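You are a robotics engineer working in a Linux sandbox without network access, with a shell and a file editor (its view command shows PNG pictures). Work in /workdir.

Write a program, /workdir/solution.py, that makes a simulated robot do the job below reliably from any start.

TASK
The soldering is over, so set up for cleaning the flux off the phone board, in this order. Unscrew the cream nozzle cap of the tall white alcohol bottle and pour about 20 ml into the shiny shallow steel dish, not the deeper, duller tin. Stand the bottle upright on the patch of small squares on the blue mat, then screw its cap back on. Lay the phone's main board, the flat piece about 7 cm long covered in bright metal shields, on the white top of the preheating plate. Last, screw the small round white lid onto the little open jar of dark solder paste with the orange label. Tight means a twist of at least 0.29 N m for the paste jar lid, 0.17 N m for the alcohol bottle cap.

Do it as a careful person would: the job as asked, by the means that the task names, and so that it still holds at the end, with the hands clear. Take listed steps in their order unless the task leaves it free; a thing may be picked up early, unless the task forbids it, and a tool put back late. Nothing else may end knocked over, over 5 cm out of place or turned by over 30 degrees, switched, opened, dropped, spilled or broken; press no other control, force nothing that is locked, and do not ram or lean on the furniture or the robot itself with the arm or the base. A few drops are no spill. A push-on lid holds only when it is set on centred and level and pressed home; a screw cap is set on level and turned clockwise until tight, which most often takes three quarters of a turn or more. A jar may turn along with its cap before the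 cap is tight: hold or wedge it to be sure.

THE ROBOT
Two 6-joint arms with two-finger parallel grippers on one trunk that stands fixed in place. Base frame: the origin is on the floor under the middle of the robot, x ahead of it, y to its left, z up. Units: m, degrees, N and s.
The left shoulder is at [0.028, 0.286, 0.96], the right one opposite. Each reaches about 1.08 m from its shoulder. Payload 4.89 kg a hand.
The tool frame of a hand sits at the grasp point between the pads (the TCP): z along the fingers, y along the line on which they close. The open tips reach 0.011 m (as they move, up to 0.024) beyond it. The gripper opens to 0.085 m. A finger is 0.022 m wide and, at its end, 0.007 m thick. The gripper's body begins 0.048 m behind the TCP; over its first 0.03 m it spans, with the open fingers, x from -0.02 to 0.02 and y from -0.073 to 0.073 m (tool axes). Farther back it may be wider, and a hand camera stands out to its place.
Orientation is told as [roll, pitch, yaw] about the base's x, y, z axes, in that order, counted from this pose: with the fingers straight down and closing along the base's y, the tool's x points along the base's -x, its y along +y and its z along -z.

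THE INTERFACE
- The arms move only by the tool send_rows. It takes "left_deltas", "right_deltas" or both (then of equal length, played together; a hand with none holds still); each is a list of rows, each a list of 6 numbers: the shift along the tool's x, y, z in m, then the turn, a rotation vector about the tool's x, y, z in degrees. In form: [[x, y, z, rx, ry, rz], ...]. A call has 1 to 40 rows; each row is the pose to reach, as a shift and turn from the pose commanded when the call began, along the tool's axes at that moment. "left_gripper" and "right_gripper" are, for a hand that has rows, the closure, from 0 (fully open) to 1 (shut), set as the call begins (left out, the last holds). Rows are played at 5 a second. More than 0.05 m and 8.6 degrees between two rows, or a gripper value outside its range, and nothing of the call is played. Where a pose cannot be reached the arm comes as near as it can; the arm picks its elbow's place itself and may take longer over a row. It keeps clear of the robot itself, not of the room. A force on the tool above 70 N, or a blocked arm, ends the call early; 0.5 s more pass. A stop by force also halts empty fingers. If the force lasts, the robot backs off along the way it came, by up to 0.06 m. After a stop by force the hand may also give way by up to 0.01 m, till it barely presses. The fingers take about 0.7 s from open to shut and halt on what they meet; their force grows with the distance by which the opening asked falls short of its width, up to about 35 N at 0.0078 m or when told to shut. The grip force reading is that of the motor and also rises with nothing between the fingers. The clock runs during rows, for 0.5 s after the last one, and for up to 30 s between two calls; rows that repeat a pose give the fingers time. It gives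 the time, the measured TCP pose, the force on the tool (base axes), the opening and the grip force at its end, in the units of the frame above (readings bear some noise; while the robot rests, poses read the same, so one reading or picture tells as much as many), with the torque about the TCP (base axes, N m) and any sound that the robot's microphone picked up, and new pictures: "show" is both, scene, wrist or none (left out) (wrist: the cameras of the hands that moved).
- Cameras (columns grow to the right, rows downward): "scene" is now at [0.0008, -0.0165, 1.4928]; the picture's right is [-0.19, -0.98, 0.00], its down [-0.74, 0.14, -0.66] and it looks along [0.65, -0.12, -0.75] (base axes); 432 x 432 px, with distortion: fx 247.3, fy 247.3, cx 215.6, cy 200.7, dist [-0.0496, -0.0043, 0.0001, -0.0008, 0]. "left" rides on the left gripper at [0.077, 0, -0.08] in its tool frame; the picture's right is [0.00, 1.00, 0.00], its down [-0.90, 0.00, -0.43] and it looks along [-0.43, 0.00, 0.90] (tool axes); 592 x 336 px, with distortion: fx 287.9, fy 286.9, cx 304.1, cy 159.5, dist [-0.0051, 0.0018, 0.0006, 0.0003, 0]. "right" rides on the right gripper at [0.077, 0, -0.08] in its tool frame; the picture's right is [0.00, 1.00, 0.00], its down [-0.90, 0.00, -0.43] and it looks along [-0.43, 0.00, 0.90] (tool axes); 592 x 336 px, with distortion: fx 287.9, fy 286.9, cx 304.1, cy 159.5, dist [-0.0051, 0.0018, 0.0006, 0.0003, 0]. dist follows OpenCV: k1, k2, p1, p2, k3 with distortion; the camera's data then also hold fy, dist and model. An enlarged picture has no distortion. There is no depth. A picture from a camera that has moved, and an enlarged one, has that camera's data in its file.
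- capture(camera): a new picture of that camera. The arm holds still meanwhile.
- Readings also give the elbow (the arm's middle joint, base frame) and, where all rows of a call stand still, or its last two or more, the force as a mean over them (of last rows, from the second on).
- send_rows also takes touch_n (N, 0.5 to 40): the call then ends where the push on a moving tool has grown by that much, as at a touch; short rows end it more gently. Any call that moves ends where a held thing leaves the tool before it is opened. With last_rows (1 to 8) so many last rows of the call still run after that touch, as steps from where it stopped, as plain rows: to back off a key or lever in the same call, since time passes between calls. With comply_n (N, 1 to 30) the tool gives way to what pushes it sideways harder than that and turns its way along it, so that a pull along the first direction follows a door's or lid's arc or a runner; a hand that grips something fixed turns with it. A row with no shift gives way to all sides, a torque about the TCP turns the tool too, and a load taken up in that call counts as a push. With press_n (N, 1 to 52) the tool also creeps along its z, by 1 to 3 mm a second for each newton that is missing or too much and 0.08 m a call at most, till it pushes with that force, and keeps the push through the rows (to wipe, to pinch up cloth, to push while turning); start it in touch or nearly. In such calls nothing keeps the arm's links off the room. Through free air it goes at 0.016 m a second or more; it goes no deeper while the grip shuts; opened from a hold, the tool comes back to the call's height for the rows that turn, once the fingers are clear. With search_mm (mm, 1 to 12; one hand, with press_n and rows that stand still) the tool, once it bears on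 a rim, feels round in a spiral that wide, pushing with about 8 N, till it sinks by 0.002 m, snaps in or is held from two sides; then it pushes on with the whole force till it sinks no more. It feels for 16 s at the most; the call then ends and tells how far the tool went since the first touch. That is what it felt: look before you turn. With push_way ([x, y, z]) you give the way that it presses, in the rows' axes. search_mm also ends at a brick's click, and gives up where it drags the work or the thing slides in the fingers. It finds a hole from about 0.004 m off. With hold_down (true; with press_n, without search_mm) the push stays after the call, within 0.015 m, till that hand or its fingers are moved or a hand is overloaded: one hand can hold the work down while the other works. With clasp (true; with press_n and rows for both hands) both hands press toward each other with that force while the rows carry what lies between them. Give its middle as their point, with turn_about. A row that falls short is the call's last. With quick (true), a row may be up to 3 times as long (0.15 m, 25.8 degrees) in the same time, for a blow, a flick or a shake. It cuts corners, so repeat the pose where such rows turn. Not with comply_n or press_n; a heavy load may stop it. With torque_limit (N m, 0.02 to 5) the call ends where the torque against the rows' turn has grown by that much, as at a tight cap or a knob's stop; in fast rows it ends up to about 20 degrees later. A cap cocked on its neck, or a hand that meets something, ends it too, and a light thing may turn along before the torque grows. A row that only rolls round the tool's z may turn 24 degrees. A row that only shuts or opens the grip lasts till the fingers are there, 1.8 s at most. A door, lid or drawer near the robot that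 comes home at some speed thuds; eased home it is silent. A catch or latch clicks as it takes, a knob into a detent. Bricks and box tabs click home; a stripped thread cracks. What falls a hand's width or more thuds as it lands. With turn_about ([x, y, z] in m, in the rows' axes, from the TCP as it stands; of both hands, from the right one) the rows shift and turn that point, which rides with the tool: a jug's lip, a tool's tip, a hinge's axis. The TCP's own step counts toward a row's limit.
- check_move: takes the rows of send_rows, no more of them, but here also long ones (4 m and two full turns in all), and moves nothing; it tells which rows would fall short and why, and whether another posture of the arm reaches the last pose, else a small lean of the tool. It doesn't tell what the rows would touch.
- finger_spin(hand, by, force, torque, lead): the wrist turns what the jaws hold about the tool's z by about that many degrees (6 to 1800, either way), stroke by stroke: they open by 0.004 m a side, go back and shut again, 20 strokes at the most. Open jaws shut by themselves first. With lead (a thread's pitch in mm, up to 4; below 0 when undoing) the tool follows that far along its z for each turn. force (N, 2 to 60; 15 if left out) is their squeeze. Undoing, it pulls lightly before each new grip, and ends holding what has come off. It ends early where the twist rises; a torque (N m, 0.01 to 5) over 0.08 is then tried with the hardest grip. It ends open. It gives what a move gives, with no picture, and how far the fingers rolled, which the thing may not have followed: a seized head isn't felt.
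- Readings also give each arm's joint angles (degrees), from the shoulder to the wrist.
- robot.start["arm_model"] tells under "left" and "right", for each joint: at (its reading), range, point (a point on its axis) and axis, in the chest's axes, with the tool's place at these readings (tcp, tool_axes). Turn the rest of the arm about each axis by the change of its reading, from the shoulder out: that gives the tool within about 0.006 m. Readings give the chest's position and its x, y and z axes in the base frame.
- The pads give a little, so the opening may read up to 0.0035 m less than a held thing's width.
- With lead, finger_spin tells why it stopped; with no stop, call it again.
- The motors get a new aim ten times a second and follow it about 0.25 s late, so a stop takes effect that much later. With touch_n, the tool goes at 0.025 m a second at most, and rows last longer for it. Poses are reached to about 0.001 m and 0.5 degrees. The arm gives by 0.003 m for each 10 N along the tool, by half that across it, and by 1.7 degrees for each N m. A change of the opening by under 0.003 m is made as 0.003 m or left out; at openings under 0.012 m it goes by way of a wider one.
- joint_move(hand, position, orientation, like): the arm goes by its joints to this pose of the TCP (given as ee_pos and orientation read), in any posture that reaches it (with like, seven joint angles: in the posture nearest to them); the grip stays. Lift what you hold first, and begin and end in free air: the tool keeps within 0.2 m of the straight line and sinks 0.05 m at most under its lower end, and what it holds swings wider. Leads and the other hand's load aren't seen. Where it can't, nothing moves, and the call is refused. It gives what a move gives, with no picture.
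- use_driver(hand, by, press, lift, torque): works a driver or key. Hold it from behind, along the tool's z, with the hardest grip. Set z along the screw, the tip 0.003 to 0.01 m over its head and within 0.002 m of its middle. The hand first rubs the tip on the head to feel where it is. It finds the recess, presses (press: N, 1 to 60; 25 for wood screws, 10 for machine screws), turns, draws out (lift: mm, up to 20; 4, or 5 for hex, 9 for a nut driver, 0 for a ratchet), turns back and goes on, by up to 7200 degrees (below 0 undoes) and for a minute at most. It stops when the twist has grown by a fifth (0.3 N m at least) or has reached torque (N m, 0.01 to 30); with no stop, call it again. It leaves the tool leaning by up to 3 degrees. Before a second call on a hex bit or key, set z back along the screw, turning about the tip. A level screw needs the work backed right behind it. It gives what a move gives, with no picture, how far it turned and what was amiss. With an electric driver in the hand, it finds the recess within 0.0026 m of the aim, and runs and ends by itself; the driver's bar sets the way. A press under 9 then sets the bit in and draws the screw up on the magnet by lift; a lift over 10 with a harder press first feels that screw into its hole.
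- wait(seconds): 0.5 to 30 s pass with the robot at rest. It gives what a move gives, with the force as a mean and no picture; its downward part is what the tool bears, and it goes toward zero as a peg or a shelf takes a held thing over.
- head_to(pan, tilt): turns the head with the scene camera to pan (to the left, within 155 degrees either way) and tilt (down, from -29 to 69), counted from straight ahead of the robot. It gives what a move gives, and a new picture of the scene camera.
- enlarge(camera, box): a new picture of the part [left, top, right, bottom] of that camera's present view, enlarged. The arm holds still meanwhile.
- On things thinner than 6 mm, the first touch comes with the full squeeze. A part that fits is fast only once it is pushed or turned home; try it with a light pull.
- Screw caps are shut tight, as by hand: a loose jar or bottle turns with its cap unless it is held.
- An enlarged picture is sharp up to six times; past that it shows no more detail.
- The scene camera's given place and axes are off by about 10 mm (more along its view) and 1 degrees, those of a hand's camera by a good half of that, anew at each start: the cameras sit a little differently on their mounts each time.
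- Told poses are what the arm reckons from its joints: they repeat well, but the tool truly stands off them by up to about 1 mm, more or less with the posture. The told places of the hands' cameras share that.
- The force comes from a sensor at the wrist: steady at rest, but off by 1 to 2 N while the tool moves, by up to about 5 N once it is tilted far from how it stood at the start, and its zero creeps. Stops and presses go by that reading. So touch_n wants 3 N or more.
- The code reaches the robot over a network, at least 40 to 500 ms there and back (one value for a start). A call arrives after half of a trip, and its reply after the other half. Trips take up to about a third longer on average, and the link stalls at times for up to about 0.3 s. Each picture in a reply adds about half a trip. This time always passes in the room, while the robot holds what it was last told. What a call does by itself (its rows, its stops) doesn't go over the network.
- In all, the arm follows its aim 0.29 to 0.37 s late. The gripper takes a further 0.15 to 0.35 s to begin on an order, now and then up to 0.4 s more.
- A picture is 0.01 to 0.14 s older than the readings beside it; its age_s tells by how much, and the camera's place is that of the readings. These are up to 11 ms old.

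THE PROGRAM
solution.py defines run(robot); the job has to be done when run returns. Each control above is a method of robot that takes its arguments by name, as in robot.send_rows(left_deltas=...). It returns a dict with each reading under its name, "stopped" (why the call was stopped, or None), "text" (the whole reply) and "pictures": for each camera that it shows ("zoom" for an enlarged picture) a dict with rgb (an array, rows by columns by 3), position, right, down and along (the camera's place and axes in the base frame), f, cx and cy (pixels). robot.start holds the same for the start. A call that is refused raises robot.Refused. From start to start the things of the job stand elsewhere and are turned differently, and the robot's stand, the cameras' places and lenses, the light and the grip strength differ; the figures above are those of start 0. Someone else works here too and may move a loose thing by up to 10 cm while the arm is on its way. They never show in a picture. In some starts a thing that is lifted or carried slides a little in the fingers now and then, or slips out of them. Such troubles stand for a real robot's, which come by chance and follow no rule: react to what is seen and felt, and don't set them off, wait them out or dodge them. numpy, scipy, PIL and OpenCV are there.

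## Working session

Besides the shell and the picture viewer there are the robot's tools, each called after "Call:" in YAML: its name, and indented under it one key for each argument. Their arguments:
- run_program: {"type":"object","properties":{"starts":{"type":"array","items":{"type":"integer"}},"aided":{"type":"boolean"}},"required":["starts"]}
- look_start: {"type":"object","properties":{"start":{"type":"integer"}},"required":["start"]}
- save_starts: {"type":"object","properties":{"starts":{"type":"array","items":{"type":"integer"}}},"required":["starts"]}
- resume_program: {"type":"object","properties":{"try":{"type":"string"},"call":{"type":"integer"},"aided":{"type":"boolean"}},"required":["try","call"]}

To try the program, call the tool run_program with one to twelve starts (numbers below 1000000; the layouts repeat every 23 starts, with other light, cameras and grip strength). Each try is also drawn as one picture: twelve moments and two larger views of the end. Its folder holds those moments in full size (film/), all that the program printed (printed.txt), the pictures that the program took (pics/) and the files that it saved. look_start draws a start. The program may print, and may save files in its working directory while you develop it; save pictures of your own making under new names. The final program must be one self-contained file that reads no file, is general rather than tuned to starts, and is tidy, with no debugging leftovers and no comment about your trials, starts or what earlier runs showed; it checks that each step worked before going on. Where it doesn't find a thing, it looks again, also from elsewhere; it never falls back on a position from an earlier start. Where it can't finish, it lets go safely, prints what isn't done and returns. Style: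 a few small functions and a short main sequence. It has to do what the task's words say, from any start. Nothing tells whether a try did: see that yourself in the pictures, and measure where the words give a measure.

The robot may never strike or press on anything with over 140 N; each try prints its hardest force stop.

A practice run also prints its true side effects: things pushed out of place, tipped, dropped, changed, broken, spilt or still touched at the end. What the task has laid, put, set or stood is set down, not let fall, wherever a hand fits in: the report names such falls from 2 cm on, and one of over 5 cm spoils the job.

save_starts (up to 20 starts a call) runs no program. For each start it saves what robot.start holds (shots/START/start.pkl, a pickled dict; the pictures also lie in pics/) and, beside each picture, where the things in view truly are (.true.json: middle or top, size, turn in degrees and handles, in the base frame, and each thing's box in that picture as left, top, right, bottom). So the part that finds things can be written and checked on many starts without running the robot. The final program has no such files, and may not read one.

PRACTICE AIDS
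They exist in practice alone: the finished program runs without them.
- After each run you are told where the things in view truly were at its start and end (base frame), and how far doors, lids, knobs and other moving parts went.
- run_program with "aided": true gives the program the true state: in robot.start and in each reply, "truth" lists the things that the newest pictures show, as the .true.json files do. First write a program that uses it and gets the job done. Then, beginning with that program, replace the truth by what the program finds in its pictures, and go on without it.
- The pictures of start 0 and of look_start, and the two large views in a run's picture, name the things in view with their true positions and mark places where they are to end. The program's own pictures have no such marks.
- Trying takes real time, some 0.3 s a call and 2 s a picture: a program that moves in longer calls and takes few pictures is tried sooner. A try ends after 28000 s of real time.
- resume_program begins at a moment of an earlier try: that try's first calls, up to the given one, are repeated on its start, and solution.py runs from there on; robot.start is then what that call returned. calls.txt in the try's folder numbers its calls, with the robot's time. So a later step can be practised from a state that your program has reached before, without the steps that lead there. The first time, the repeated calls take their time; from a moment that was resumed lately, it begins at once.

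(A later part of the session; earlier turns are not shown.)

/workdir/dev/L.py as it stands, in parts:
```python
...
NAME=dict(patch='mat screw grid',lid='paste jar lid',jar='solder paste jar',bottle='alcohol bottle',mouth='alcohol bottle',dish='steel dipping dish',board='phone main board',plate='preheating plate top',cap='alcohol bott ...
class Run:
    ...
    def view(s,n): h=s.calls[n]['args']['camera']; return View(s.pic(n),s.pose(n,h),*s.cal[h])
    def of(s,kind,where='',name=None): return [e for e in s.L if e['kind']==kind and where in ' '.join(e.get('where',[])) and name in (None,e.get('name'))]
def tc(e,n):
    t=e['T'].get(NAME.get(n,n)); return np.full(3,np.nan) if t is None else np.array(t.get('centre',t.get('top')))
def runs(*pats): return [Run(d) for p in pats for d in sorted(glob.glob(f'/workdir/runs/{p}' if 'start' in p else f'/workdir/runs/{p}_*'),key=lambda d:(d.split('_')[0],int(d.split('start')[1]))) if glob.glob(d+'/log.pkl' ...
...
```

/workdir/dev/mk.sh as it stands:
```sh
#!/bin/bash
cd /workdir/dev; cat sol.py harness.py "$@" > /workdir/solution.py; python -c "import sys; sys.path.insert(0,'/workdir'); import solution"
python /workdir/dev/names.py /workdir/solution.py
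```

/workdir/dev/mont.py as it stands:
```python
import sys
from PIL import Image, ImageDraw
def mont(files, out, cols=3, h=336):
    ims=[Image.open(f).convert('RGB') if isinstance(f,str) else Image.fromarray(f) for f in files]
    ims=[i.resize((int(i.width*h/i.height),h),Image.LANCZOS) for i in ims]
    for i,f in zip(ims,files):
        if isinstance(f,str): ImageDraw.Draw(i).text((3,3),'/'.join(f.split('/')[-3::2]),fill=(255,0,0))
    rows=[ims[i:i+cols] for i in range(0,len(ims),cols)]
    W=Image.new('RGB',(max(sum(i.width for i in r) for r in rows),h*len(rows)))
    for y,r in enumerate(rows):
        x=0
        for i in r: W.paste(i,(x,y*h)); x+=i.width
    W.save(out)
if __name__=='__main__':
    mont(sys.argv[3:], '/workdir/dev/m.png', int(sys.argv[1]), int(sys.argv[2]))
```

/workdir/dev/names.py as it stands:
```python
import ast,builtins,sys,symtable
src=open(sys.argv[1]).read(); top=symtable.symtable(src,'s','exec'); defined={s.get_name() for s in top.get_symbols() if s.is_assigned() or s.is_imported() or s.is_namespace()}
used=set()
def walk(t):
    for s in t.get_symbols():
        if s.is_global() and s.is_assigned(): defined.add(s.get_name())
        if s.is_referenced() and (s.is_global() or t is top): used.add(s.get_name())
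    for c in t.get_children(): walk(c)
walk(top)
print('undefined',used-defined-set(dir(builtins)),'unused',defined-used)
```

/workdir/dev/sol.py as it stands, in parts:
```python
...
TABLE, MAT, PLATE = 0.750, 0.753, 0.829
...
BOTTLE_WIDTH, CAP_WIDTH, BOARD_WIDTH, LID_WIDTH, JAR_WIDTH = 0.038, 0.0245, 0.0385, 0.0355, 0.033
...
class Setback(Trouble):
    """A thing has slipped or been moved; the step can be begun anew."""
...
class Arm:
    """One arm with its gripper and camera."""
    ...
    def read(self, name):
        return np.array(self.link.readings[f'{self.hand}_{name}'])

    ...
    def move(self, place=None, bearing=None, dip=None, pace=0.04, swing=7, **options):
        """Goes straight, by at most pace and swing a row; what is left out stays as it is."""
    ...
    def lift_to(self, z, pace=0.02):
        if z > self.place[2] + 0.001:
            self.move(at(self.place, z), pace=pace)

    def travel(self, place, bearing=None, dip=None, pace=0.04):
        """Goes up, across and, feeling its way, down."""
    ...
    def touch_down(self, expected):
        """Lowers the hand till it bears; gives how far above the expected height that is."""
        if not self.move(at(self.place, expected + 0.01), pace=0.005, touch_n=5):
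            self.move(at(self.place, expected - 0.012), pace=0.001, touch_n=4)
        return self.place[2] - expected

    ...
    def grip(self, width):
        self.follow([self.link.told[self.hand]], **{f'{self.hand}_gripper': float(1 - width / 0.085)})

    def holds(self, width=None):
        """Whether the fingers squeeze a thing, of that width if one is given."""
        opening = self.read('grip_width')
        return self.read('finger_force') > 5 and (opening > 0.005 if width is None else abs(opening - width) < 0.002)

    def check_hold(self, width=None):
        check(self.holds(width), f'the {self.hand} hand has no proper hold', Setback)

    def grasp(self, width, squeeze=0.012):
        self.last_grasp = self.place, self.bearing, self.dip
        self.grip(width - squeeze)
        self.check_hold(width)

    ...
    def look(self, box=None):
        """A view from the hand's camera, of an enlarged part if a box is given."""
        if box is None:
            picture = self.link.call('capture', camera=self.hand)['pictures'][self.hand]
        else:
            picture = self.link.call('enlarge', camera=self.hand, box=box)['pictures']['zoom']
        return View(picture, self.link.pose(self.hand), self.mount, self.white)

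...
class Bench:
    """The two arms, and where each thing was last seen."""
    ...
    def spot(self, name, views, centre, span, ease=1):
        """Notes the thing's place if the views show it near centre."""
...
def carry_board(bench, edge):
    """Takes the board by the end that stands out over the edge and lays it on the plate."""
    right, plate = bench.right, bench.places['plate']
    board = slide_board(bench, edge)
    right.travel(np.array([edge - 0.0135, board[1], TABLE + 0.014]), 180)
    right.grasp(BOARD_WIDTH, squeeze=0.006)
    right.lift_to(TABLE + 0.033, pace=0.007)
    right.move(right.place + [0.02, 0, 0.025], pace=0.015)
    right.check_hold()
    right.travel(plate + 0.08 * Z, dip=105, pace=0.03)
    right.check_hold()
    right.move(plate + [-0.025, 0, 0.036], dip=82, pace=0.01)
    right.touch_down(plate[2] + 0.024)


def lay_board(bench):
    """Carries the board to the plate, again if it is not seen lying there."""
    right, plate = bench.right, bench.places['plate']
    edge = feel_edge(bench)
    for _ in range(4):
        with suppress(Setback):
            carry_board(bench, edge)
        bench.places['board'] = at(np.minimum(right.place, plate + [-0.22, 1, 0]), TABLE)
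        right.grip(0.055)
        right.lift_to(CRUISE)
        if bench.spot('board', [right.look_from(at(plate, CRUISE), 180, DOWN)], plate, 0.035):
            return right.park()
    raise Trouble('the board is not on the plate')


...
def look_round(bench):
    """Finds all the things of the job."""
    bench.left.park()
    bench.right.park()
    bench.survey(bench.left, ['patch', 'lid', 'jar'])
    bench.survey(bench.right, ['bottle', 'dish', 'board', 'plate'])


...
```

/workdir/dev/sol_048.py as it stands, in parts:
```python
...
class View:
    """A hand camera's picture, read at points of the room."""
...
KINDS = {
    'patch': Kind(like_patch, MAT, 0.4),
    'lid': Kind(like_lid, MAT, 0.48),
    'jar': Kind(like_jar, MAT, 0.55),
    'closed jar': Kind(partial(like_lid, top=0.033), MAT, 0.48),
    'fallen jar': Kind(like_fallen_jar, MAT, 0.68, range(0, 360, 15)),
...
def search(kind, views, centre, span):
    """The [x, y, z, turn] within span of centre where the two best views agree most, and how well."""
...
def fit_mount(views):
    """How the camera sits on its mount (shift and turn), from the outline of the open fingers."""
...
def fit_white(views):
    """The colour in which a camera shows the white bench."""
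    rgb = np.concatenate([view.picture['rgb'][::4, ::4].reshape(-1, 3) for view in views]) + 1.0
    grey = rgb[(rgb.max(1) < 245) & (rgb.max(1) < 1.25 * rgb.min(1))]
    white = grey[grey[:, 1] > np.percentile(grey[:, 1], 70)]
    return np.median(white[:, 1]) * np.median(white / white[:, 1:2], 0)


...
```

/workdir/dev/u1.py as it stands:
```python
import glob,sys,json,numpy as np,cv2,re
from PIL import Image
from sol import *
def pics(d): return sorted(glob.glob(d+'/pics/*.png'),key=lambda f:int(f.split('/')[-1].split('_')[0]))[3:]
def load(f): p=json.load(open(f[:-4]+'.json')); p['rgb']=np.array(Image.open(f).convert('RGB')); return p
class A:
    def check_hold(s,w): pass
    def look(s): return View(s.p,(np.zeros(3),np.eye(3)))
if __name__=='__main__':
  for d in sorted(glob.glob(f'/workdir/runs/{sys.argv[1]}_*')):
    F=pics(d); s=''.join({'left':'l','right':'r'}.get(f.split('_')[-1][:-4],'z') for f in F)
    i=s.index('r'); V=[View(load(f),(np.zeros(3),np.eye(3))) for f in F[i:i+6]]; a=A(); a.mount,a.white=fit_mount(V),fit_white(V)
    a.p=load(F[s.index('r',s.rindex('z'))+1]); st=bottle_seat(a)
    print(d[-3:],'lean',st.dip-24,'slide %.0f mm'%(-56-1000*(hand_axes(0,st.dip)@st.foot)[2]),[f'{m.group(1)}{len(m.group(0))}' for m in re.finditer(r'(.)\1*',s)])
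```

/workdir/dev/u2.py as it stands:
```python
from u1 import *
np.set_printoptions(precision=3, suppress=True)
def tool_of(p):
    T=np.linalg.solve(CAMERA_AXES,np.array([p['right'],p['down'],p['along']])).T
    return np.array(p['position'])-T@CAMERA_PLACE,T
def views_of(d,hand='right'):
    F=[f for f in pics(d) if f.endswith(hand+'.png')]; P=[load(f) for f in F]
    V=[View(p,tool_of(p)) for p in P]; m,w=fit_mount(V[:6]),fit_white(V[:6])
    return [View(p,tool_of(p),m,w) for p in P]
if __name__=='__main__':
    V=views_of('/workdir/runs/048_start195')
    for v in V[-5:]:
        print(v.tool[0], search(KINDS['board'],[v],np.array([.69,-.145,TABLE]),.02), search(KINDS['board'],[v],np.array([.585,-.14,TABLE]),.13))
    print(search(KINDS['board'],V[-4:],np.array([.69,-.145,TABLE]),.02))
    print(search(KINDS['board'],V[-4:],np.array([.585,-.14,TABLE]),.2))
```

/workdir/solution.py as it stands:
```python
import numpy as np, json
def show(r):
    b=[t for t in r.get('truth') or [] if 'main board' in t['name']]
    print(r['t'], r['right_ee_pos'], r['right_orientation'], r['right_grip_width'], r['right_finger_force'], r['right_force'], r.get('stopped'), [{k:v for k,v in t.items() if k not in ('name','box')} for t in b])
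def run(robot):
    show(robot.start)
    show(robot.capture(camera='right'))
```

```bash
cd /workdir/dev && python - <<'E'
from L import *
for rid in ['049_start195','036_start132','036_start135','037_start138','038_start147','030_start97']:
    r=runs(rid)[0]; print(rid)
    C=[e for e in r.of('call','lay_board')]
    for e in C:
        w=' '.join(x.split(':')[0] for x in e['where'])
        if 'slide_board' in w or 'feel_edge' in w or 'right_ee_pos' not in e: 
            continue
        if 'carry_board' not in w: continue
        b=e['fresh'].get(NAME['board'])
        if e['right_grip_width']<.045: print('  ',e['n'], round(e['t'],1), np.array(e['right_ee_pos'])*1000, e['right_orientation'][1], e['right_grip_width'], e['right_finger_force'], str(e['stopped'])[:60], b and (b['centre'],b.get('tilt')))
E
ls x*.py; head -30 bd.py
```

```text
049_start195
   247 441.6 [ 386.2 -195.1  763.8] -0.2 0.0397 40.8 None ([0.414, -0.195, 0.751], 0)
   248 442.9 [ 385.7 -195.2  782.7] -0.1 0.0397 41.1 None ([0.414, -0.195, 0.77], 0)
   249 444.3 [ 405.6 -195.9  807.5] -0.2 0.0397 40.8 None ([0.434, -0.196, 0.795], 0)
   250 446.2 [ 405.6 -195.9  908.6] -0.1 0.0397 40.9 None ([0.433, -0.196, 0.896], 0)
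   251 449.8 [ 800.5 -111.7  909.4] -15.1 0.0393 40.2 None ([0.828, -0.111, 0.904], 14)
   252 450.7 [ 800.3 -111.9  909.5] -15.1 0.0393 41.0 None ([0.828, -0.111, 0.904], 14)
   253 452.7 [ 775.7 -111.7  866. ] 7.9 0.0393 41.4 None ([0.799, -0.111, 0.85], 9)
   254 453.6 [ 775.9 -111.9  863.9] 7.8 0.0393 41.2 None ([0.799, -0.111, 0.848], 9)
   255 457.4 [ 775.9 -111.8  852.2] 7.8 0.0393 41.0 stopped in row 15 (right hand): the force on the tool change ([0.799, -0.111, 0.836], 9)
   256 458.3 [ 775.9 -111.8  852.3] 7.8 0.0393 40.7 None ([0.799, -0.111, 0.836], 9)
036_start132
   264 430.3 [337.  -74.4 764.7] 0.3 0.0392 24.9 None ([0.364, -0.074, 0.751], 0)
   265 431.7 [336.6 -74.5 783.3] 0.3 0.0396 0.1 None ([0.364, -0.074, 0.762], 13)
   266 433.0 [356.5 -73.9 808.3] 0.3 0.0396 24.9 None ([0.383, -0.074, 0.785], 16)
   267 435.0 [356.5 -74.1 909.3] 0.3 0.0396 24.1 None ([0.383, -0.074, 0.886], 16)
   268 436.8 [514.8 -87.6 909.2] -5.7 0.0296 0.1 stopped in row 6 (right hand): the held thing left the tool; ([0.493, -0.159, 0.751], 0)
   269 437.7 [514.9 -87.6 909.1] -5.9 0.0324 0.0 None ([0.493, -0.159, 0.751], 0)
   308 492.4 [ 336.4 -159.9  764.7] -0.1 0.0396 25.2 None ([0.363, -0.16, 0.752], 1)
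   309 493.8 [ 336.8 -160.   783.4] -0.1 0.0396 24.8 None ([0.364, -0.16, 0.77], 1)
   310 495.1 [ 357.2 -160.2  808.5] 0.0 0.0396 24.8 None ([0.384, -0.16, 0.795], 1)
   311 497.1 [ 356.6 -160.3  909.4] 0.0 0.0396 24.7 None ([0.384, -0.16, 0.896], 1)
   312 500.6 [ 753.5 -109.5  909.1] -14.9 0.0396 24.8 None ([0.783, -0.109, 0.903], 15)
   313 501.6 [ 753.2 -109.7  909.3] -15.0 0.0396 25.2 None ([0.783, -0.109, 0.903], 16)
   314 503.6 [ 728.8 -109.9  865.1] 8.2 0.0396 24.9 None ([0.754, -0.11, 0.848], 8)
   315 504.5 [ 728.7 -109.7  863.1] 8.2 0.0396 24.9 None ([0.754, -0.109, 0.846], 8)
   316 507.9 [ 729.1 -109.7  853.3] 8.2 0.0396 25.3 stopped in row 14 (right hand): the force on the tool change ([0.754, -0.109, 0.836], 8)
   317 508.9 [ 729.1 -109.7  853.3] 8.2 0.0396 24.7 None ([0.754, -0.109, 0.836], 8)
036_start135
   270 502.3 [ 385.9 -150.3  763.4] -0.1 0.0391 32.5 None ([0.413, -0.15, 0.751], 0)
   271 503.8 [ 385.8 -150.4  782.1] -0.1 0.0391 32.0 None ([0.413, -0.15, 0.77], 0)
   272 505.4 [ 405.4 -150.9  807.2] -0.1 0.0391 32.2 None ([0.433, -0.151, 0.795], 0)
   273 507.5 [ 405.5 -150.6  908.6] -0.1 0.0391 31.7 None ([0.433, -0.151, 0.896], 0)
   274 511.2 [797.4 -59.6 910.1] -15.3 0.0391 32.2 None ([0.827, -0.06, 0.906], 15)
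   275 512.4 [797.1 -59.6 909.9] -15.3 0.0391 31.7 None ([0.827, -0.06, 0.905], 15)
   276 514.6 [772.8 -59.6 865.6] 7.8 0.0391 32.1 None ([0.798, -0.06, 0.85], 8)
   277 515.8 [772.7 -59.7 863.9] 7.7 0.0391 32.5 None ([0.798, -0.06, 0.848], 8)
   278 519.7 [772.6 -59.6 853.2] 7.7 0.0391 32.1 stopped in row 15 (right hand): the force on the tool change ([0.798, -0.059, 0.837], 8)
   279 520.9 [772.6 -59.6 853.2] 7.7 0.0391 31.6 None ([0.798, -0.059, 0.837], 8)
037_start138
   291 508.3 [ 386.  -257.3  763.9] -0.1 0.0391 26.1 None ([0.411, -0.257, 0.751], 0)
   292 509.7 [ 385.4 -257.4  782.8] 0.0 0.0397 26.2 None ([0.41, -0.257, 0.77], 0)
   293 511.1 [ 405.6 -257.4  807.6] 0.0 0.0397 26.5 None ([0.431, -0.258, 0.795], 0)
   294 513.1 [ 405.2 -257.6  908.9] 0.0 0.0397 26.8 None ([0.43, -0.258, 0.896], 0)
   295 516.7 [ 803.  -160.5  908.4] -14.8 0.0397 26.8 None ([0.83, -0.161, 0.902], 15)
   296 517.7 [ 803.  -160.   908.6] -14.8 0.0397 27.0 None ([0.83, -0.16, 0.903], 15)
   297 519.7 [ 777.9 -160.1  865. ] 7.9 0.0397 26.5 None ([0.801, -0.16, 0.849], 8)
   298 520.7 [ 778.  -160.1  862.5] 7.9 0.0397 26.5 None ([0.801, -0.16, 0.847], 8)
   299 524.0 [ 777.7 -160.1  853.3] 7.9 0.0397 26.4 stopped in row 13 (right hand): the force on the tool change ([0.801, -0.16, 0.837], 8)
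   300 525.0 [ 777.7 -160.1  853.3] 7.9 0.0397 26.5 None ([0.801, -0.16, 0.837], 8)
038_start147
   275 480.2 [386.8 -60.1 763.4] 0.0 0.0395 24.2 None ([0.413, -0.06, 0.751], 0)
   276 481.6 [386.5 -60.3 782.5] 0.1 0.0395 23.9 None ([0.412, -0.061, 0.771], 0)
   277 482.9 [406.1 -60.5 807.9] 0.1 0.0395 24.4 None ([0.432, -0.061, 0.796], 0)
   278 484.9 [406.3 -60.5 909. ] 0.0 0.0395 24.1 None ([0.432, -0.061, 0.897], 0)
   279 488.5 [804.8 -55.6 909.1] -15.0 0.0395 24.6 None ([0.833, -0.056, 0.904], 15)
   280 489.5 [804.8 -55.6 909.1] -15.1 0.0395 24.0 None ([0.833, -0.056, 0.904], 15)
   281 491.4 [779.9 -55.  865.1] 8.0 0.0395 24.2 None ([0.804, -0.055, 0.85], 8)
   282 492.4 [779.9 -54.9 862.9] 8.0 0.0395 23.7 None ([0.804, -0.055, 0.847], 8)
   283 495.9 [779.9 -54.9 853.1] 8.0 0.0395 24.0 stopped in row 14 (right hand): the force on the tool change ([0.804, -0.055, 0.838], 8)
   284 496.9 [779.9 -54.9 853.1] 8.0 0.0395 24.3 None ([0.804, -0.055, 0.838], 8)
030_start97
   268 521.2 [ 387.1 -144.5  764.1] 0.2 0.0395 31.9 None ([0.415, -0.145, 0.751], 0)
   269 522.8 [ 387.1 -144.4  783. ] 0.2 0.0395 31.4 None ([0.415, -0.145, 0.77], 0)
   270 524.5 [ 407.2 -144.7  808.7] 0.2 0.0395 31.6 None ([0.435, -0.145, 0.796], 0)
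   271 526.3 [ 407.2 -144.2  878.9] 0.2 0.0395 31.9 None ([0.435, -0.144, 0.866], 0)
   272 530.0 [ 778.7 -106.8  877.4] 8.0 0.0395 31.7 None ([0.799, -0.107, 0.861], 10)
   273 531.3 [ 778.6 -106.9  877.6] 7.9 0.0395 31.6 None ([0.799, -0.107, 0.861], 10)
   274 533.1 [ 779.  -106.7  862. ] 7.9 0.0395 31.7 None ([0.799, -0.107, 0.845], 10)
   275 536.6 [ 779.1 -106.7  853.2] 7.9 0.0395 31.5 stopped in row 13 (right hand): the force on the tool change ([0.8, -0.107, 0.836], 10)
   276 537.8 [ 779.1 -106.7  853.2] 7.9 0.0395 31.9 None ([0.8, -0.107, 0.837], 10)
x1.py
x10.py
x11.py
x12.py
x2.py
x3.py
x4.py
x5.py
x6.py
x7.py
x8.py
x9.py
from L import *
import os
def board_views():
    if os.path.exists('bd.pkl'): return pickle.load(open('bd.pkl','rb'))
    D=[]
    for r in runs('019_start4','020','021','022','023'):
        S=r.of('search',name='board'); seen=set(); k=0
        for e in S:
            n=e['views'][0][0]
            if n in seen or 'phone main board' not in r.calls[e['views'][-1][0]]['fresh'] and len(e['views'])==1: continue
            seen.add(n); k+=1
            if k>5 and len(e['views'])==1 and k%6: continue
            t=e['T']['phone main board']
            D.append(dict(id=f'{r.id}:{n}',views=[(r.pic(m),r.pose(m,'right'),*r.cal['right']) for m,_ in e['views']],centre=e['centre'],span=e['span'],true=np.r_[t['centre'],t['yaw']]))
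    pickle.dump(D,open('bd.pkl','wb')); return D
```

```bash
cd /workdir/dev && grep -l "board" x*.py; for f in $(grep -l "board" x*.py); do echo "== $f"; head -c 1500 $f; done
```

```text
x1.py
x2.py
x3.py
x4.py
x6.py
x8.py
x9.py
== x1.py
def _run(robot):
    bench = Bench(robot); right = bench.right
    look_round(bench); out = []
    combos = [(d, a) for d in (0.0003, 0.0008, 0.0013) for a in (0.0364, 0.0371, 0.0378, 0.0385)]
    np.random.default_rng(int(right.read('ee_pos')[0]*1e4)).shuffle(combos)
    for i, (d, a) in enumerate(combos):
        right.grip(0.048)
        board = bench.approach(right, 'board', lambda: (bench.turns['board'] - 20) % 180 + 110, DOWN, [(0, 0.19), (0, 0.075), (0, 0.032)][2*(i > 0):])
        right.touch_down(board[2] + 0.021); z0 = right.place[2]; res = ''
        try:
            right.move(right.place + d * Z); right.grip(a); res += f"z{(right.read('ee_pos')[2]-z0)*1000:.1f} w{right.read('grip_width')*1000:.1f}/{right.read('finger_force')}"
            right.lift_to(right.place[2] + 0.012, pace=0.006); res += f" {right.read('finger_force')}"
            p, b = right.place, right.bearing
            right.move(p + [0.0, 0, 0.004], b + 20); right.move(p, b); right.link.call('wait', seconds=3); res += f" {right.read('finger_force')}"
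            right.move(at(p, z0 + 0.0015), pace=0.004); res += ' OK' if right.holds() else ' no'
        except Slipped: res += ' SLIP'
        out.append((d, a, res)); right.grip(0.048)
    _LOG.append(dict(kind='out', n=_Proxy.n, value=sorted(out)))
== x2.py
def rock(arm, dip, floor):
    start = arm.dip; s = -1 if start + dip < 180 else 1
    corner = np.array([0.011 * s, 0, 0.0227]); pivot = at(arm.place + hand_axes(arm.bearing, start) @ corner, floor)
    arm.follow([(pivot - A @ corner, A) for A in (hand_axes(arm.bearing, d) for d in np.linspace(start, dip, int(abs(dip - start) / 5) + 2))])
def _run(robot):
    bench = Bench(robot); right = bench.right
    bench.left.park(); right.park(); bench.survey(right, ['board']); bench.places['patch'] = np.array([0, 1., 0]); out = []
    combos = [(p, a, q) for p in ((55,), (45,), (115, 90, 55)) for a in (0.0371, 0.0378) for q in (0.0338, 0.029)]
    np.random.default_rng(int(right.read('ee_pos')[0]*1e4)).shuffle(combos)
    st = lambda: f"{right.read('grip_width')*1000:.1f}/{right.read('finger_force'):.0f} "
    for i, (pat, a, q) in enumerate(combos):
        right.grip(0.048)
        board = bench.approach(right, 'board', lambda: (bench.turns['board'] + 30) % 180 + 60, DOWN, [(0, 0.19), (0, 0.06), (0, 0.032)][1*(i > 0):])
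        right.touch_down(board[2] + 0.021); z0 = right.place[2]; res = ''; floor = z0 - 0.0214
        try:
            right.grip(a); res += st()
            for d in pat: rock(right, d, floor)
            res += st(); right.grip(q); res += st(); low = right.place
            right.move(low + 0.012 * Z, pace=0.006)
            p, b = right.place, right.bearing
            right.move(p, b + 20); right.move(p, b); right.link.call('wait', seconds=4); res += st(); rig== x3.py
def rock(arm, dip, floor):
    start = arm.dip; s = -1 if start + dip < 180 else 1
    corner = np.array([0.011 * s, 0, 0.0227]); pivot = at(arm.place + hand_axes(arm.bearing, start) @ corner, floor)
    arm.follow([(pivot - A @ corner, A) for A in (hand_axes(arm.bearing, d) for d in np.linspace(start, dip, int(abs(dip - start) / 4) + 2))])
def _run(robot):
    bench = Bench(robot); right = bench.right
    bench.left.park(); right.park(); bench.survey(right, ['board']); bench.places['patch'] = np.array([0, 1., 0]); out = []
    combos = [(p, o, q) for p in (20, 30, 40) for o in (0.0035, 0.009) for q in (0.0338, 0.029)]
    rng = np.random.default_rng(int(robot.start['right_ee_pos'][0]*1e4)); rng.shuffle(combos)
    st = lambda: f"{right.read('grip_width')*1000:.1f}/{right.read('finger_force'):.0f} "
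    for i, (p, o, q) in enumerate(combos):
        right.grip(0.048)
        board = bench.approach(right, 'board', lambda: (bench.turns['board'] + 30) % 180 + 60, DOWN, [(0, 0.19), (0, 0.06), (0, 0.032)][1*(i > 0):])
        right.move(at(board + 0.002 * heading(bench.turns['board'] + 90) + o * heading(right.bearing), right.place[2]))
        right.touch_down(board[2] + 0.021); z0 = right.place[2]; floor = z0 - 0.0214 + 0.0008
        res = '+ ' if heading(right.bearing) @ heading(bench.turns['board'] + 90) < 0 else '- '
        try:
            right.move(right.place + 0.0012 * Z); right.grip(0.0371); res += st()
            rock(right, 90 - p, floor)
            res += st(); ri== x4.py
def _run(robot):
    bench = Bench(robot); right = bench.right
    bench.left.park(); right.park(); bench.survey(right, ['board']); out = []
    T = lambda n='phone main board': [t for t in right.link.readings['truth'] if t['name'] == n][0]
    G = np.array([t for t in robot.start['truth'] if t['name'] == 'mat screw grid'][0]['top']); bench.places['patch'] = G
    st = lambda: f"{right.read('grip_width')*1000:.1f}/{right.read('finger_force'):.0f} "
    def note(s): out.append(s); _LOG.append(dict(kind='out', n=_Proxy.n, value=list(out)))
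    def over(extra, w, i=1):
        right.grip(w); right.lift_to(0.81)
        return bench.approach(right, 'board', lambda: (bench.turns['board'] + extra - 150) % 180 + 150, DOWN, [(0, 0.19), (0, 0.06), (0, 0.032)][i:])
    over(0, 0.07, 0)
    for a in (0.0595, 0.058, 0.055, 0.05):
        board = over(0, 0.07); right.touch_down(board[2] + 0.0165); res = f'long {a} '
        try:
            right.move(right.place + 0.0016 * Z); right.grip(a); res += st() + f"F{right.read('force')[2]} "; low = right.place
            right.move(low + 0.012 * Z, pace=0.006); right.link.call('wait', seconds=6); res += st(); right.move(low + 0.001 * Z, pace=0.004)
        except Slipped: res += 'SLIP'
        note(res)
    for k, (mode, sign) in enumerate([('top', 1), ('top', -1), ('pinch', 1), ('pinch', -1), ('cage', 1), ('cage', -1)]):
        board = over(90 * (mode == 'pinch'), dict(top=0.04, pinch=0.048, cage=0.067)[mode]); turn = bench.turns['board']; r== x6.py

def _run(robot):
    bench = Bench(robot); right = bench.right; link = right.link
    bench.left.park(); right.park(); right.look_from([0.5, -0.1, 1.04])
    def B():
        t = [t for t in link.readings['truth'] if t['name'] == 'phone main board'][0]
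        return at(t['centre'], TABLE), t['yaw']
    home, yaw0 = B(); rng = np.random.default_rng(0); out = {}
    b0 = (yaw0 - 60) % 180 + 150
    for k in range(48):
        lift, pre, sq = [(1, 48, 1), (0, 48, 1), (0.3, 43, 1), (-0.7, 43, 1), (1, 48, 0.5), (1.6, 48, 1)][k % 6]
        board, yaw = B(); right.grip(pre / 1000)
        bearing = b0 + (yaw - yaw0 + 180) % 360 - 180
        right.travel(board + 0.025 * Z + np.r_[rng.normal(0, 0.0006, 2), 0], bearing + rng.normal(0, 1), DOWN)
        right.move(at(right.place, TABLE + 0.012), pace=0.001, touch_n=4)
        right.move(right.place + lift / 1000 * Z)
        res = 'P'
        with suppress(Slipped):
            right.grip(BOARD_WIDTH - sq / 1000); res = 'D'
            goal = at(home + 0.02 * heading(k * 130), right.place[2])
            right.move(goal, b0, pace=0.008)
            res = '.' if apart(B()[0], goal) < 0.004 else 'x'
        out[lift, pre, sq] = out.get((lift, pre, sq), '') + res
    print(b0, out)
== x8.py

# practice of the recoveries: the harness itself opens a hand at a chosen moment
_PLANS = PLANS
_plain = Link.play
_seen = {}
def _play(self, hand, poses, **options):
    w = [x.split(':')[0] for x in _where()]
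    for plan in list(_todo):
        fn, count, who = plan
        if fn in w and not options and 'regain' not in w:
            _seen[plan] = _seen.get(plan, 0) + 1
            if _seen[plan] >= count and self.readings[who + '_finger_force'] > 5 and 'slide_board' not in w and 'screw' not in w and 'unscrew' not in w and 'resume' not in w:
                _todo.remove(plan); width = self.readings[who + '_grip_width']
                for g in (width + 0.008, width - 0.012):
                    self.call('send_rows', **{who + '_deltas': [[0] * 6] * 8, who + '_gripper': 1 - g / 0.085})
                print('dropped', plan, 'at', _Proxy.n)
                raise Setback('practice drop')
    return _plain(self, hand, poses, **options)
Link.play = _play
_run0 = _run
def _run(robot):
    global _todo
    _todo = list(_PLANS[int(abs(robot.start['left_ee_pos'][0]) * 1e4 + abs(robot.start['right_ee_pos'][1]) * 1e4) % len(_PLANS)])
    _run0(robot)
== x9.py

# practice of the recoveries: the harness itself opens a hand at a chosen moment
_PLANS = [[('line_up', 1, 'left'), ('carry_board', 19, 'right'), ('start_lid', 6, 'left'), ('close_jar', 2, 'left')], [('line_up', 4, 'right'), ('carry_board', 20, 'right'), ('start_lid', 7, 'left'), ('close_jar', 26, 'left')], [('stand_bottle', 2, 'left'), ('carry_board', 19, 'right'), ('start_lid', 5, 'left'), ('close_jar', 2, 'left')], [('stand_bottle', 6, 'right'), ('carry_board', 18, 'right'), ('start_lid', 6, 'left'), ('close_jar', 1, 'left')], [('line_up', 3, 'left'), ('carry_board', 19, 'right'), ('start_lid', 6, 'left'), ('close_jar', 1, 'left')]]
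_plain = Link.play
_seen = {}
def _play(self, hand, poses, **options):
    w = [x.split(':')[0] for x in _where()]
    for plan in list(_todo):
        fn, count, who = plan
        if fn in w and not options and 'regain' not in w:
            _seen[plan] = _seen.get(plan, 0) + 1
            if _seen[plan] >= count and self.readings[who + '_finger_force'] > 5 and 'slide_board' not in w and 'screw' not in w and 'unscrew' not in w and 'resume' not in w:
                _todo.remove(plan); width = self.readings[who + '_grip_width']
                for g in (width + 0.008, width - 0.012):
                    self.call('send_rows', **{who + '_deltas': [[0] * 6] * 8, who + '_gripper': 1 - g / 0.085})
                print('dropped', plan, 'at', _Proxy.n)
                raise Setback('practice drop')
    return _plain(self, hand, poses, **options)
L
```

```bash
cd /workdir/dev && python - <<'E'
s=open('sol.py').read()
a=s[s.index("    right.travel(np.array([edge - 0.0135, board[1], TABLE + 0.014]), 180)"):s.index("def lay_board")]
b='''    hold = np.array([edge - 0.0135, board[1], TABLE + 0.008])
    right.travel(hold, 180)
    right.grasp(BOARD_WIDTH, squeeze=0.006)
    right.lift_to(TABLE + 0.033, pace=0.007)
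    right.move(right.place + [0.03, 0, 0.025], pace=0.015)
    right.lift_to(plate[2] + 0.08)
    if not bench.spot('board', [right.look()], board + right.place - hold, 0.002, ease=0.7):
        right.move(dip=105)
        right.touch_down(TABLE + 0.024)
        raise Setback('the board has slid in the fingers')
    right.move(plate + 0.08 * Z, dip=105, pace=0.03)
    right.check_hold()
    right.move(plate + [-0.025, 0, 0.036], dip=76, pace=0.01)
    right.touch_down(plate[2] + 0.024)


'''
open('sol.py','w').write(s.replace(a,b))
E
cat > x13.py <<'E'

# practice of the board step alone; the harness itself loosens the first hold
_lift = Arm.lift_to
_left = [1]
def _lift_to(self, z, pace=0.02):
    _lift(self, z, pace)
    if abs(z - PLATE - 0.08) < 1e-6 and _left and self.holds():
        _left.pop(); w = self.read('grip_width'); self.look()
        for s in (0.0012, 0.0006, 0.0002):
            self.grip(w - s); self.grip(w - 0.007)
            t = [t for t in self.link.readings['truth'] if t['name'] == 'phone main board'][0]
            print('loosened', s, t.get('tilt'), t['centre'], end='; ')
            if t.get('tilt', 0) > 8: break
Arm.lift_to = _lift_to
def _run(robot):
    bench = Bench(robot)
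    look_round(bench); lay_board(bench); print('done')
E
./mk.sh x13.py
```

```text
undefined set() unused set()
```

Call:
run_program:
  starts: [184,190,191,193,194]
  aided: true

```text
start 184: the program ran to its end; ended at 201 s after 139 calls; force stops 0; side effects: main board on the floor; main board was dropped, not set down; phone main board was let fall 76 cm into its place; picture: runs/051_start184/film.png
truly, at the start (base frame, m): alcohol bottle middle [0.468, -0.113, 0.803], turned 81.0 degrees; steel dipping dish middle [0.625, -0.109, 0.764], turned -157.0 degrees; mat screw grid top [0.549, 0.074, 0.753], turned -90.0 degrees; phone main board middle [0.57, -0.258, 0.751], turned -22.0 degrees; preheating plate top top [0.805, -0.16, 0.829], turned -90.0 degrees; solder paste jar middle [0.532, 0.082, 0.768], turned -82.0 degrees; preheating plate switch middle [0.717, -0.24, 0.775], turned to -0.0 degrees (shut 0.0, open 44.0); scrap tin middle [0.655, -0.26, 0.768], turned -90.0 degrees; scrap shield middle [0.655, -0.274, 0.755], turned 0.0 degrees; scrap shield middle [0.667, -0.253, 0.755], turned 120.0 degrees; scrap shield middle [0.643, -0.253, 0.755], turned -120.0 degrees; plate temperature dial middle [0.72, -0.184, 0.779], turned to 0.0 degrees (shut 0.0, open 270.0); preheating plate middle [0.804, -0.16, 0.789], turned -90.0 degrees; paste jar lid middle [0.52, 0.14, 0.757], turned -90.0 degrees; phone battery middle [0.567, 0.22, 0.76], turned -91.0 degrees; marker pen middle [0.653, 0.172, 0.757], turned -1.0 degrees
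truly, at the end (base frame, m): alcohol bottle middle [0.466, -0.113, 0.803], turned 76.0 degrees; steel dipping dish middle [0.625, -0.109, 0.764], turned -157.0 degrees; mat screw grid top [0.549, 0.074, 0.753], turned -90.0 degrees; phone main board middle [0.268, -0.18, 0.001], turned -62.0 degrees; preheating plate top top [0.805, -0.16, 0.829], turned -90.0 degrees; solder paste jar middle [0.532, 0.082, 0.768], turned -82.0 degrees; alcohol bottle cap middle [0.466, -0.113, 0.865], turned 76.0 degrees; crumpled tissue middle [0.55, 0.39, 0.76]; toothbrush middle [0.475, 0.367, 0.758], turned 129.0 degrees; flux syringe middle [0.512, 0.278, 0.762], turned 118.0 degrees; grey screwdriver middle [0.479, 0.293, 0.761], turned 125.0 degrees; fingerprint key middle [0.618, 0.383, 0.754], turned -90.0 degrees; flex cable middle [0.583, 0.289, 0.755], turned -90.0 degrees; board holder middle [0.51, 0.523, 0.769], turned -64.0 degrees; small shield can middle [0.632, 0.339, 0.754], turned -90.0 degrees; shield frame middle [0.64, 0.369, 0.754], turned -90.0 degrees
truly, parts that move: preheating plate switch turns from 0 (shut) to 44 (open) degrees: -0 at the start, -0 to -0 on the way, -0 at the end; plate temperature dial turns from 0 (shut) to 270 (open) degrees: 0 at the start, 0 to 0 on the way, 0 at the end; tweezers arm turns from 0 (shut) to 3 (open) degrees: -0 at the start, -0 to -0 on the way, -0 at the end
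loosened 0.0012 180 [0.268, -0.18, 0.001]; EXC Trouble('the board is not to be seen') ['lay_board:882', 'carry_board:859', 'slide_board:838', 'approach:558', 'find:540', 'check:40']

start 190: the program ran to its end; ended at 263 s after 147 calls; force stops 0; side effects: none; picture: runs/051_start190/film.png
truly, at the start (base frame, m): alcohol bottle middle [0.53, 0.085, 0.803], turned 5.0 degrees; steel dipping dish middle [0.639, 0.078, 0.764], turned -107.0 degrees; mat screw grid top [0.549, 0.174, 0.753], turned -90.0 degrees; phone main board middle [0.589, -0.022, 0.751], turned 110.0 degrees; preheating plate top top [0.805, -0.06, 0.829], turned -90.0 degrees; solder paste jar middle [0.537, 0.187, 0.768], turned -155.0 degrees; flex cable middle [0.583, 0.389, 0.755], turned -90.0 degrees; coin motor middle [0.616, 0.405, 0.754], turned -90.0 degrees; dark sim tray middle [0.602, 0.435, 0.756], turned -90.0 degrees; rear camera middle [0.615, 0.425, 0.755], turned -90.0 degrees; charging board middle [0.577, 0.414, 0.754], turned -90.0 degrees; proximity sensor middle [0.634, 0.387, 0.754], turned -90.0 degrees; flux syringe middle [0.512, 0.378, 0.762], turned 118.0 degrees; vibration motor middle [0.631, 0.357, 0.754], turned -90.0 degrees; phone battery middle [0.567, 0.32, 0.76], turned -91.0 degrees; solder mask vial middle [0.672, 0.408, 0.759], turned 1.0 degrees
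truly, at the end (base frame, m): alcohol bottle middle [0.53, 0.085, 0.803], turned 5.0 degrees; steel dipping dish middle [0.639, 0.078, 0.764], turned -107.0 degrees; mat screw grid top [0.549, 0.174, 0.753], turned -90.0 degrees; phone main board middle [0.798, -0.063, 0.83], turned 91.0 degrees; preheating plate top top [0.805, -0.06, 0.829], turned -90.0 degrees; solder paste jar middle [0.537, 0.187, 0.768], turned -155.0 degrees; flux syringe middle [0.512, 0.378, 0.762], turned 118.0 degrees; grey screwdriver middle [0.479, 0.393, 0.761], turned 125.0 degrees; phone battery middle [0.567, 0.32, 0.76], turned -91.0 degrees; flex cable middle [0.583, 0.389, 0.755], turned -90.0 degrees; opened phone middle [0.579, 0.318, 0.757], turned -91.0 degrees; plastic pry pick middle [0.495, 0.3, 0.753], turned -90.0 degrees; toothbrush middle [0.475, 0.467, 0.758], turned 129.0 degrees; crumpled tissue middle [0.55, 0.49, 0.76]; coin motor middle [0.616, 0.405, 0.754], turned -90.0 degrees; stencil case middle [0.462, 0.3, 0.754], turned -90.0 degrees
truly, parts that move: plate temperature dial turns from 0 (shut) to 270 (open) degrees: 0 at the start, 0 to 0 on the way, 0 at the end; preheating plate switch turns from 0 (shut) to 44 (open) degrees: -0 at the start, -0 to -0 on the way, -0 at the end; tweezers arm turns from 0 (shut) to 3 (open) degrees: -0 at the start, -0 to -0 on the way, -0 at the end
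loosened 0.0012 0 [0.444, -0.012, 0.751]; loosened 0.0006 0 [0.444, -0.012, 0.751]; loosened 0.0002 0 [0.444, -0.012, 0.751]; done

start 191: the program ran to its end; ended at 177 s after 111 calls; force stops 0; side effects: main board on the floor; main board was dropped, not set down; picture: runs/051_start191/film.png
truly, at the start (base frame, m): alcohol bottle middle [0.427, 0.012, 0.803], turned 141.0 degrees; steel dipping dish middle [0.589, -0.084, 0.764], turned -170.0 degrees; mat screw grid top [0.499, 0.124, 0.753], turned -90.0 degrees; phone main board middle [0.515, -0.165, 0.751], turned 127.0 degrees; preheating plate top top [0.755, -0.11, 0.829], turned -90.0 degrees; solder paste jar middle [0.439, 0.128, 0.768], turned -176.0 degrees; tweezers arm middle [0.627, 0.261, 0.757], turned to -0.0 degrees (shut 0.0, open 3.0); iron stand middle [0.685, 0.215, 0.772], turned -90.0 degrees; purple screwdriver middle [0.621, 0.253, 0.757], turned 2.0 degrees; marker pen cap middle [0.603, 0.272, 0.757], turned -1.0 degrees; solder mask vial middle [0.622, 0.358, 0.759], turned 1.0 degrees; marker pen middle [0.603, 0.222, 0.757], turned -1.0 degrees; soldering station plug middle [0.825, 0.35, 0.792], turned -90.0 degrees; boot lead middle [0.619, 0.358, 0.759], turned -91.0 degrees; vibration motor middle [0.581, 0.307, 0.754], turned -90.0 degrees; solder mask vial cap middle [0.622, 0.368, 0.759], turned 1.0 degrees
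truly, at the end (base frame, m): alcohol bottle middle [0.427, 0.012, 0.803], turned 141.0 degrees; steel dipping dish middle [0.589, -0.084, 0.764], turned -170.0 degrees; mat screw grid top [0.499, 0.124, 0.753], turned -90.0 degrees; phone main board middle [0.17, -0.225, 0.001], turned -82.0 degrees; preheating plate top top [0.755, -0.11, 0.829], turned -90.0 degrees; solder paste jar middle [0.439, 0.128, 0.768], turned -176.0 degrees; charging board middle [0.527, 0.364, 0.754], turned -90.0 degrees; steel spatula middle [0.508, 0.407, 0.755], turned 128.0 degrees; crumpled tissue middle [0.5, 0.44, 0.76]; flux syringe middle [0.462, 0.328, 0.762], turned 118.0 degrees; flex cable middle [0.533, 0.339, 0.755], turned -90.0 degrees; alcohol bottle cap middle [0.427, 0.012, 0.865], turned 141.0 degrees; solder mask vial cap middle [0.622, 0.368, 0.759], turned 1.0 degrees; toothbrush middle [0.425, 0.417, 0.758], turned 129.0 degrees; shield plate middle [0.607, 0.403, 0.754], turned -90.0 degrees; solder mask vial middle [0.622, 0.358, 0.759], turned 1.0 degrees
truly, parts that move: tweezers arm turns from 0 (shut) to 3 (open) degrees: -0 at the start, -0 to -0 on the way, -0 at the end; plate temperature dial turns from 0 (shut) to 270 (open) degrees: 0 at the start, 0 to 0 on the way, 0 at the end; preheating plate switch turns from 0 (shut) to 44 (open) degrees: -0 at the start, -0 to -0 on the way, -0 at the end
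loosened 0.0012 180 [0.17, -0.225, 0.001]; EXC Trouble('the board is not to be seen') ['lay_board:882', 'carry_board:859', 'slide_board:838', 'approach:558', 'find:540', 'check:40']

start 193: the program ran to its end; ended at 234 s after 132 calls; force stops 0; side effects: main board on the floor; main board was dropped, not set down; phone main board was let fall 13 cm into its place; picture: runs/051_start193/film.png
truly, at the start (base frame, m): alcohol bottle middle [0.538, 0.07, 0.803], turned -177.0 degrees; steel dipping dish middle [0.565, -0.062, 0.764], turned 170.0 degrees; mat screw grid top [0.549, 0.174, 0.753], turned -90.0 degrees; phone main board middle [0.47, -0.06, 0.751], turned -44.0 degrees; preheating plate top top [0.805, -0.06, 0.829], turned -90.0 degrees; solder paste jar middle [0.455, 0.146, 0.768], turned 55.0 degrees; flex cable middle [0.583, 0.389, 0.755], turned -90.0 degrees; phone battery middle [0.567, 0.32, 0.76], turned -91.0 degrees; vibration motor middle [0.631, 0.357, 0.754], turned -90.0 degrees; coin motor middle [0.616, 0.405, 0.754], turned -90.0 degrees; proximity sensor middle [0.634, 0.387, 0.754], turned -90.0 degrees; opened phone middle [0.579, 0.318, 0.757], turned -91.0 degrees; rear camera middle [0.615, 0.425, 0.755], turned -90.0 degrees; marker pen cap middle [0.653, 0.322, 0.757], turned -1.0 degrees; dark sim tray middle [0.602, 0.435, 0.756], turned -90.0 degrees; flux syringe middle [0.512, 0.378, 0.762], turned 118.0 degrees
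truly, at the end (base frame, m): alcohol bottle middle [0.538, 0.07, 0.803], turned -177.0 degrees; steel dipping dish middle [0.565, -0.062, 0.764], turned 170.0 degrees; mat screw grid top [0.549, 0.174, 0.753], turned -90.0 degrees; phone main board middle [0.391, -0.05, 0.001], turned 76.0 degrees; preheating plate top top [0.805, -0.06, 0.829], turned -90.0 degrees; solder paste jar middle [0.455, 0.146, 0.768], turned 55.0 degrees; flux syringe middle [0.512, 0.378, 0.762], turned 118.0 degrees; alcohol bottle cap middle [0.538, 0.07, 0.865], turned -177.0 degrees; grey screwdriver middle [0.479, 0.393, 0.761], turned 125.0 degrees; phone battery middle [0.567, 0.32, 0.76], turned -91.0 degrees; flex cable middle [0.583, 0.389, 0.755], turned -90.0 degrees; opened phone middle [0.579, 0.318, 0.757], turned -91.0 degrees; plastic pry pick middle [0.495, 0.3, 0.753], turned -90.0 degrees; toothbrush middle [0.475, 0.467, 0.758], turned 129.0 degrees; crumpled tissue middle [0.55, 0.49, 0.76]; stencil case middle [0.462, 0.3, 0.754], turned -90.0 degrees
truly, parts that move: plate temperature dial turns from 0 (shut) to 270 (open) degrees: 0 at the start, 0 to 0 on the way, 0 at the end; preheating plate switch turns from 0 (shut) to 44 (open) degrees: -0 at the start, -0 to -0 on the way, -0 at the end; tweezers arm turns from 0 (shut) to 3 (open) degrees: -0 at the start, -0 to -0 on the way, -0 at the end
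loosened 0.0012 0 [0.391, -0.05, 0.001]; loosened 0.0006 0 [0.391, -0.05, 0.001]; loosened 0.0002 0 [0.391, -0.05, 0.001]; EXC Trouble('the board is not to be seen') ['lay_board:882', 'carry_board:859', 'slide_board:838', 'approach:558', 'find:540', 'check:40']

start 194: the program ran to its end; ended at 242 s after 118 calls; force stops 0; side effects: main board was dropped, not set down; phone main board was let fall 15 cm into its place; picture: runs/051_start194/film.png
truly, at the start (base frame, m): alcohol bottle middle [0.38, -0.072, 0.803], turned 25.0 degrees; steel dipping dish middle [0.563, -0.102, 0.764], turned -120.0 degrees; mat screw grid top [0.499, 0.074, 0.753], turned -90.0 degrees; phone main board middle [0.514, -0.246, 0.751], turned -146.0 degrees; preheating plate top top [0.755, -0.16, 0.829], turned -90.0 degrees; solder paste jar middle [0.55, 0.094, 0.768], turned -33.0 degrees; scrap tin middle [0.605, -0.26, 0.768], turned -90.0 degrees; preheating plate switch middle [0.667, -0.24, 0.775], turned to -0.0 degrees (shut 0.0, open 44.0); scrap shield middle [0.605, -0.274, 0.755], turned 0.0 degrees; scrap shield middle [0.593, -0.253, 0.755], turned -120.0 degrees; scrap shield middle [0.617, -0.253, 0.755], turned 120.0 degrees; plate temperature dial middle [0.67, -0.184, 0.779], turned to 0.0 degrees (shut 0.0, open 270.0); marker pen middle [0.603, 0.172, 0.757], turned -1.0 degrees; iron stand middle [0.685, 0.165, 0.772], turned -90.0 degrees; tweezers arm middle [0.627, 0.211, 0.757], turned to -0.0 degrees (shut 0.0, open 3.0); marker pen cap middle [0.603, 0.222, 0.757], turned -1.0 degrees
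truly, at the end (base frame, m): alcohol bottle middle [0.38, -0.072, 0.803], turned 25.0 degrees; steel dipping dish middle [0.563, -0.102, 0.764], turned -120.0 degrees; mat screw grid top [0.499, 0.074, 0.753], turned -90.0 degrees; phone main board middle [0.349, -0.234, 0.751], turned -173.0 degrees; preheating plate top top [0.755, -0.16, 0.829], turned -90.0 degrees; solder paste jar middle [0.55, 0.094, 0.768], turned -33.0 degrees; focus knob middle [0.561, 0.624, 0.965], turned to -0.2 degrees (shut -300.0, open 300.0); alcohol bottle cap middle [0.38, -0.072, 0.865], turned 25.0 degrees; crumpled tissue middle [0.5, 0.39, 0.76]; toothbrush middle [0.425, 0.367, 0.758], turned 129.0 degrees; flex cable middle [0.533, 0.289, 0.755], turned -90.0 degrees; flux syringe middle [0.462, 0.278, 0.762], turned 118.0 degrees; steel pry card middle [0.596, 0.435, 0.753], turned -89.0 degrees; black screwdriver middle [0.544, 0.534, 0.768], turned -174.0 degrees; clear dust cap middle [0.631, 0.469, 0.771], turned -85.0 degrees; connector bracket middle [0.626, 0.353, 0.754], turned -90.0 degrees
truly, parts that move: preheating plate switch turns from 0 (shut) to 44 (open) degrees: -0 at the start, -0 to -0 on the way, -0 at the end; plate temperature dial turns from 0 (shut) to 270 (open) degrees: 0 at the start, 0 to 0 on the way, 0 at the end; tweezers arm turns from 0 (shut) to 3 (open) degrees: -0 at the start, -0 to -0 on the way, -0 at the end; focus knob turns from -300 (shut) to 300 (open) degrees: -0.2 at the start, -0.2 to -0.2 on the way, -0.2 at the end
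loosened 0.0012 0 [0.349, -0.235, 0.751]; loosened 0.0006 0 [0.349, -0.235, 0.751]; loosened 0.0002 0 [0.349, -0.235, 0.751]; EXC Trouble('the board is not to be seen') ['lay_board:882', 'carry_board:859', 'slide_board:838', 'approach:558', 'find:540', 'check:40']
```

```bash
cd /workdir/dev && cp sol_048.py ../solution.py && python - <<'E'
from L import *
from u2 import views_of, tool_of, load
ims=[]
for r in runs('051'):
    for e in r.of('call','carry_board'):
        w=' '.join(e['where'])
        if 'grasp' in w: g=e
        if e['name']=='capture' and 'slide_board' not in w:
            v=r.view(e['n']); seat=tc(g,'board')-g['right_ee_pos']; seat[2]-=0.001
            f,s=search(KINDS['board'],[v],v.tool[0]+seat,0.002)
            print(r.id,e['n'],'held' if e['R']['right_finger_force']>5 else 'empty',(f[:3]-v.tool[0]-seat)*1000,f[3],round(s,2))
            if e['R']['right_finger_force']>5: ims.append(v.picture['rgb'][:,150:450])
    for e in r.of('call','carry_board')[-3:]:
        b=e['T'][NAME['board']]
        if r.id.endswith('190'): print(e['right_ee_pos'],b['centre'],b.get('tilt'),b.get('foot_top_z'))
V=views_of('/workdir/runs/048_start195'); 
f=sorted(glob.glob('/workdir/runs/050_start195/pics/*right.png'))[-1]; p=load(f)
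m,w=fit_mount([View(v.picture,v.tool) for v in V[:6]]),fit_white(V[:6]); print(list(m),list(w))
v=View(p,tool_of(p),m,w); print(search(KINDS['board'],[v],v.tool[0]+[.028,0,-.014],.002)); ims.append(p['rgb'][:,150:450])
ims=ims[-6:]
Image.fromarray(np.hstack(ims)).save('/tmp/b.png')
E
```

```text
051_start184 110 held [-1.08 -0.88 -0.  ] 95.84 0.5
051_start184 113 empty [-6.16 -6.04 -0.  ] 41.760000000000005 0.12
051_start190 82 held [-8.92  0.44 -0.  ] 92.2 0.48
051_start190 89 empty [-4.96 -1.28 -0.  ] 22.2 0.11
051_start190 136 held [-1.6  -0.68  0.  ] 93.84 0.6
[0.773, -0.062, 0.8628] [0.799, -0.062, 0.849] 14 [0.84, 0.858]
[0.773, -0.0622, 0.8538] [0.799, -0.063, 0.84] 14 [0.831, 0.849]
[0.773, -0.0622, 0.8538] [0.799, -0.063, 0.84] 14 [0.831, 0.849]
051_start191 82 held [-6.64 -0.96  0.  ] 93.96 0.5
051_start191 85 empty [ 3.48 -6.84  0.  ] 349.4 0.12
051_start193 99 held [-0.68 -0.8  -0.  ] 93.68 0.52
051_start193 106 empty [ 0.12 -7.52 -0.  ] 115.2 0.19
051_start194 82 held [ 1.16  0.04 -0.  ] 97.11999999999999 0.38
051_start194 89 empty [-2.32 -8.52 -0.  ] 142.44 0.13
[np.float64(-0.0017696602259199997), np.float64(-0.0043828305182799995), np.float64(0.0005478638005599997), np.float64(-0.001468876576440002), np.float64(0.0), np.float64(0.0019585021019200024)] [np.float64(182.7340425531915), np.float64(178.0), np.float64(176.10638297872342)]
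(array([ 0.431, -0.182,  0.895, 86.96 ]), np.float64(0.21661255126786816))
```

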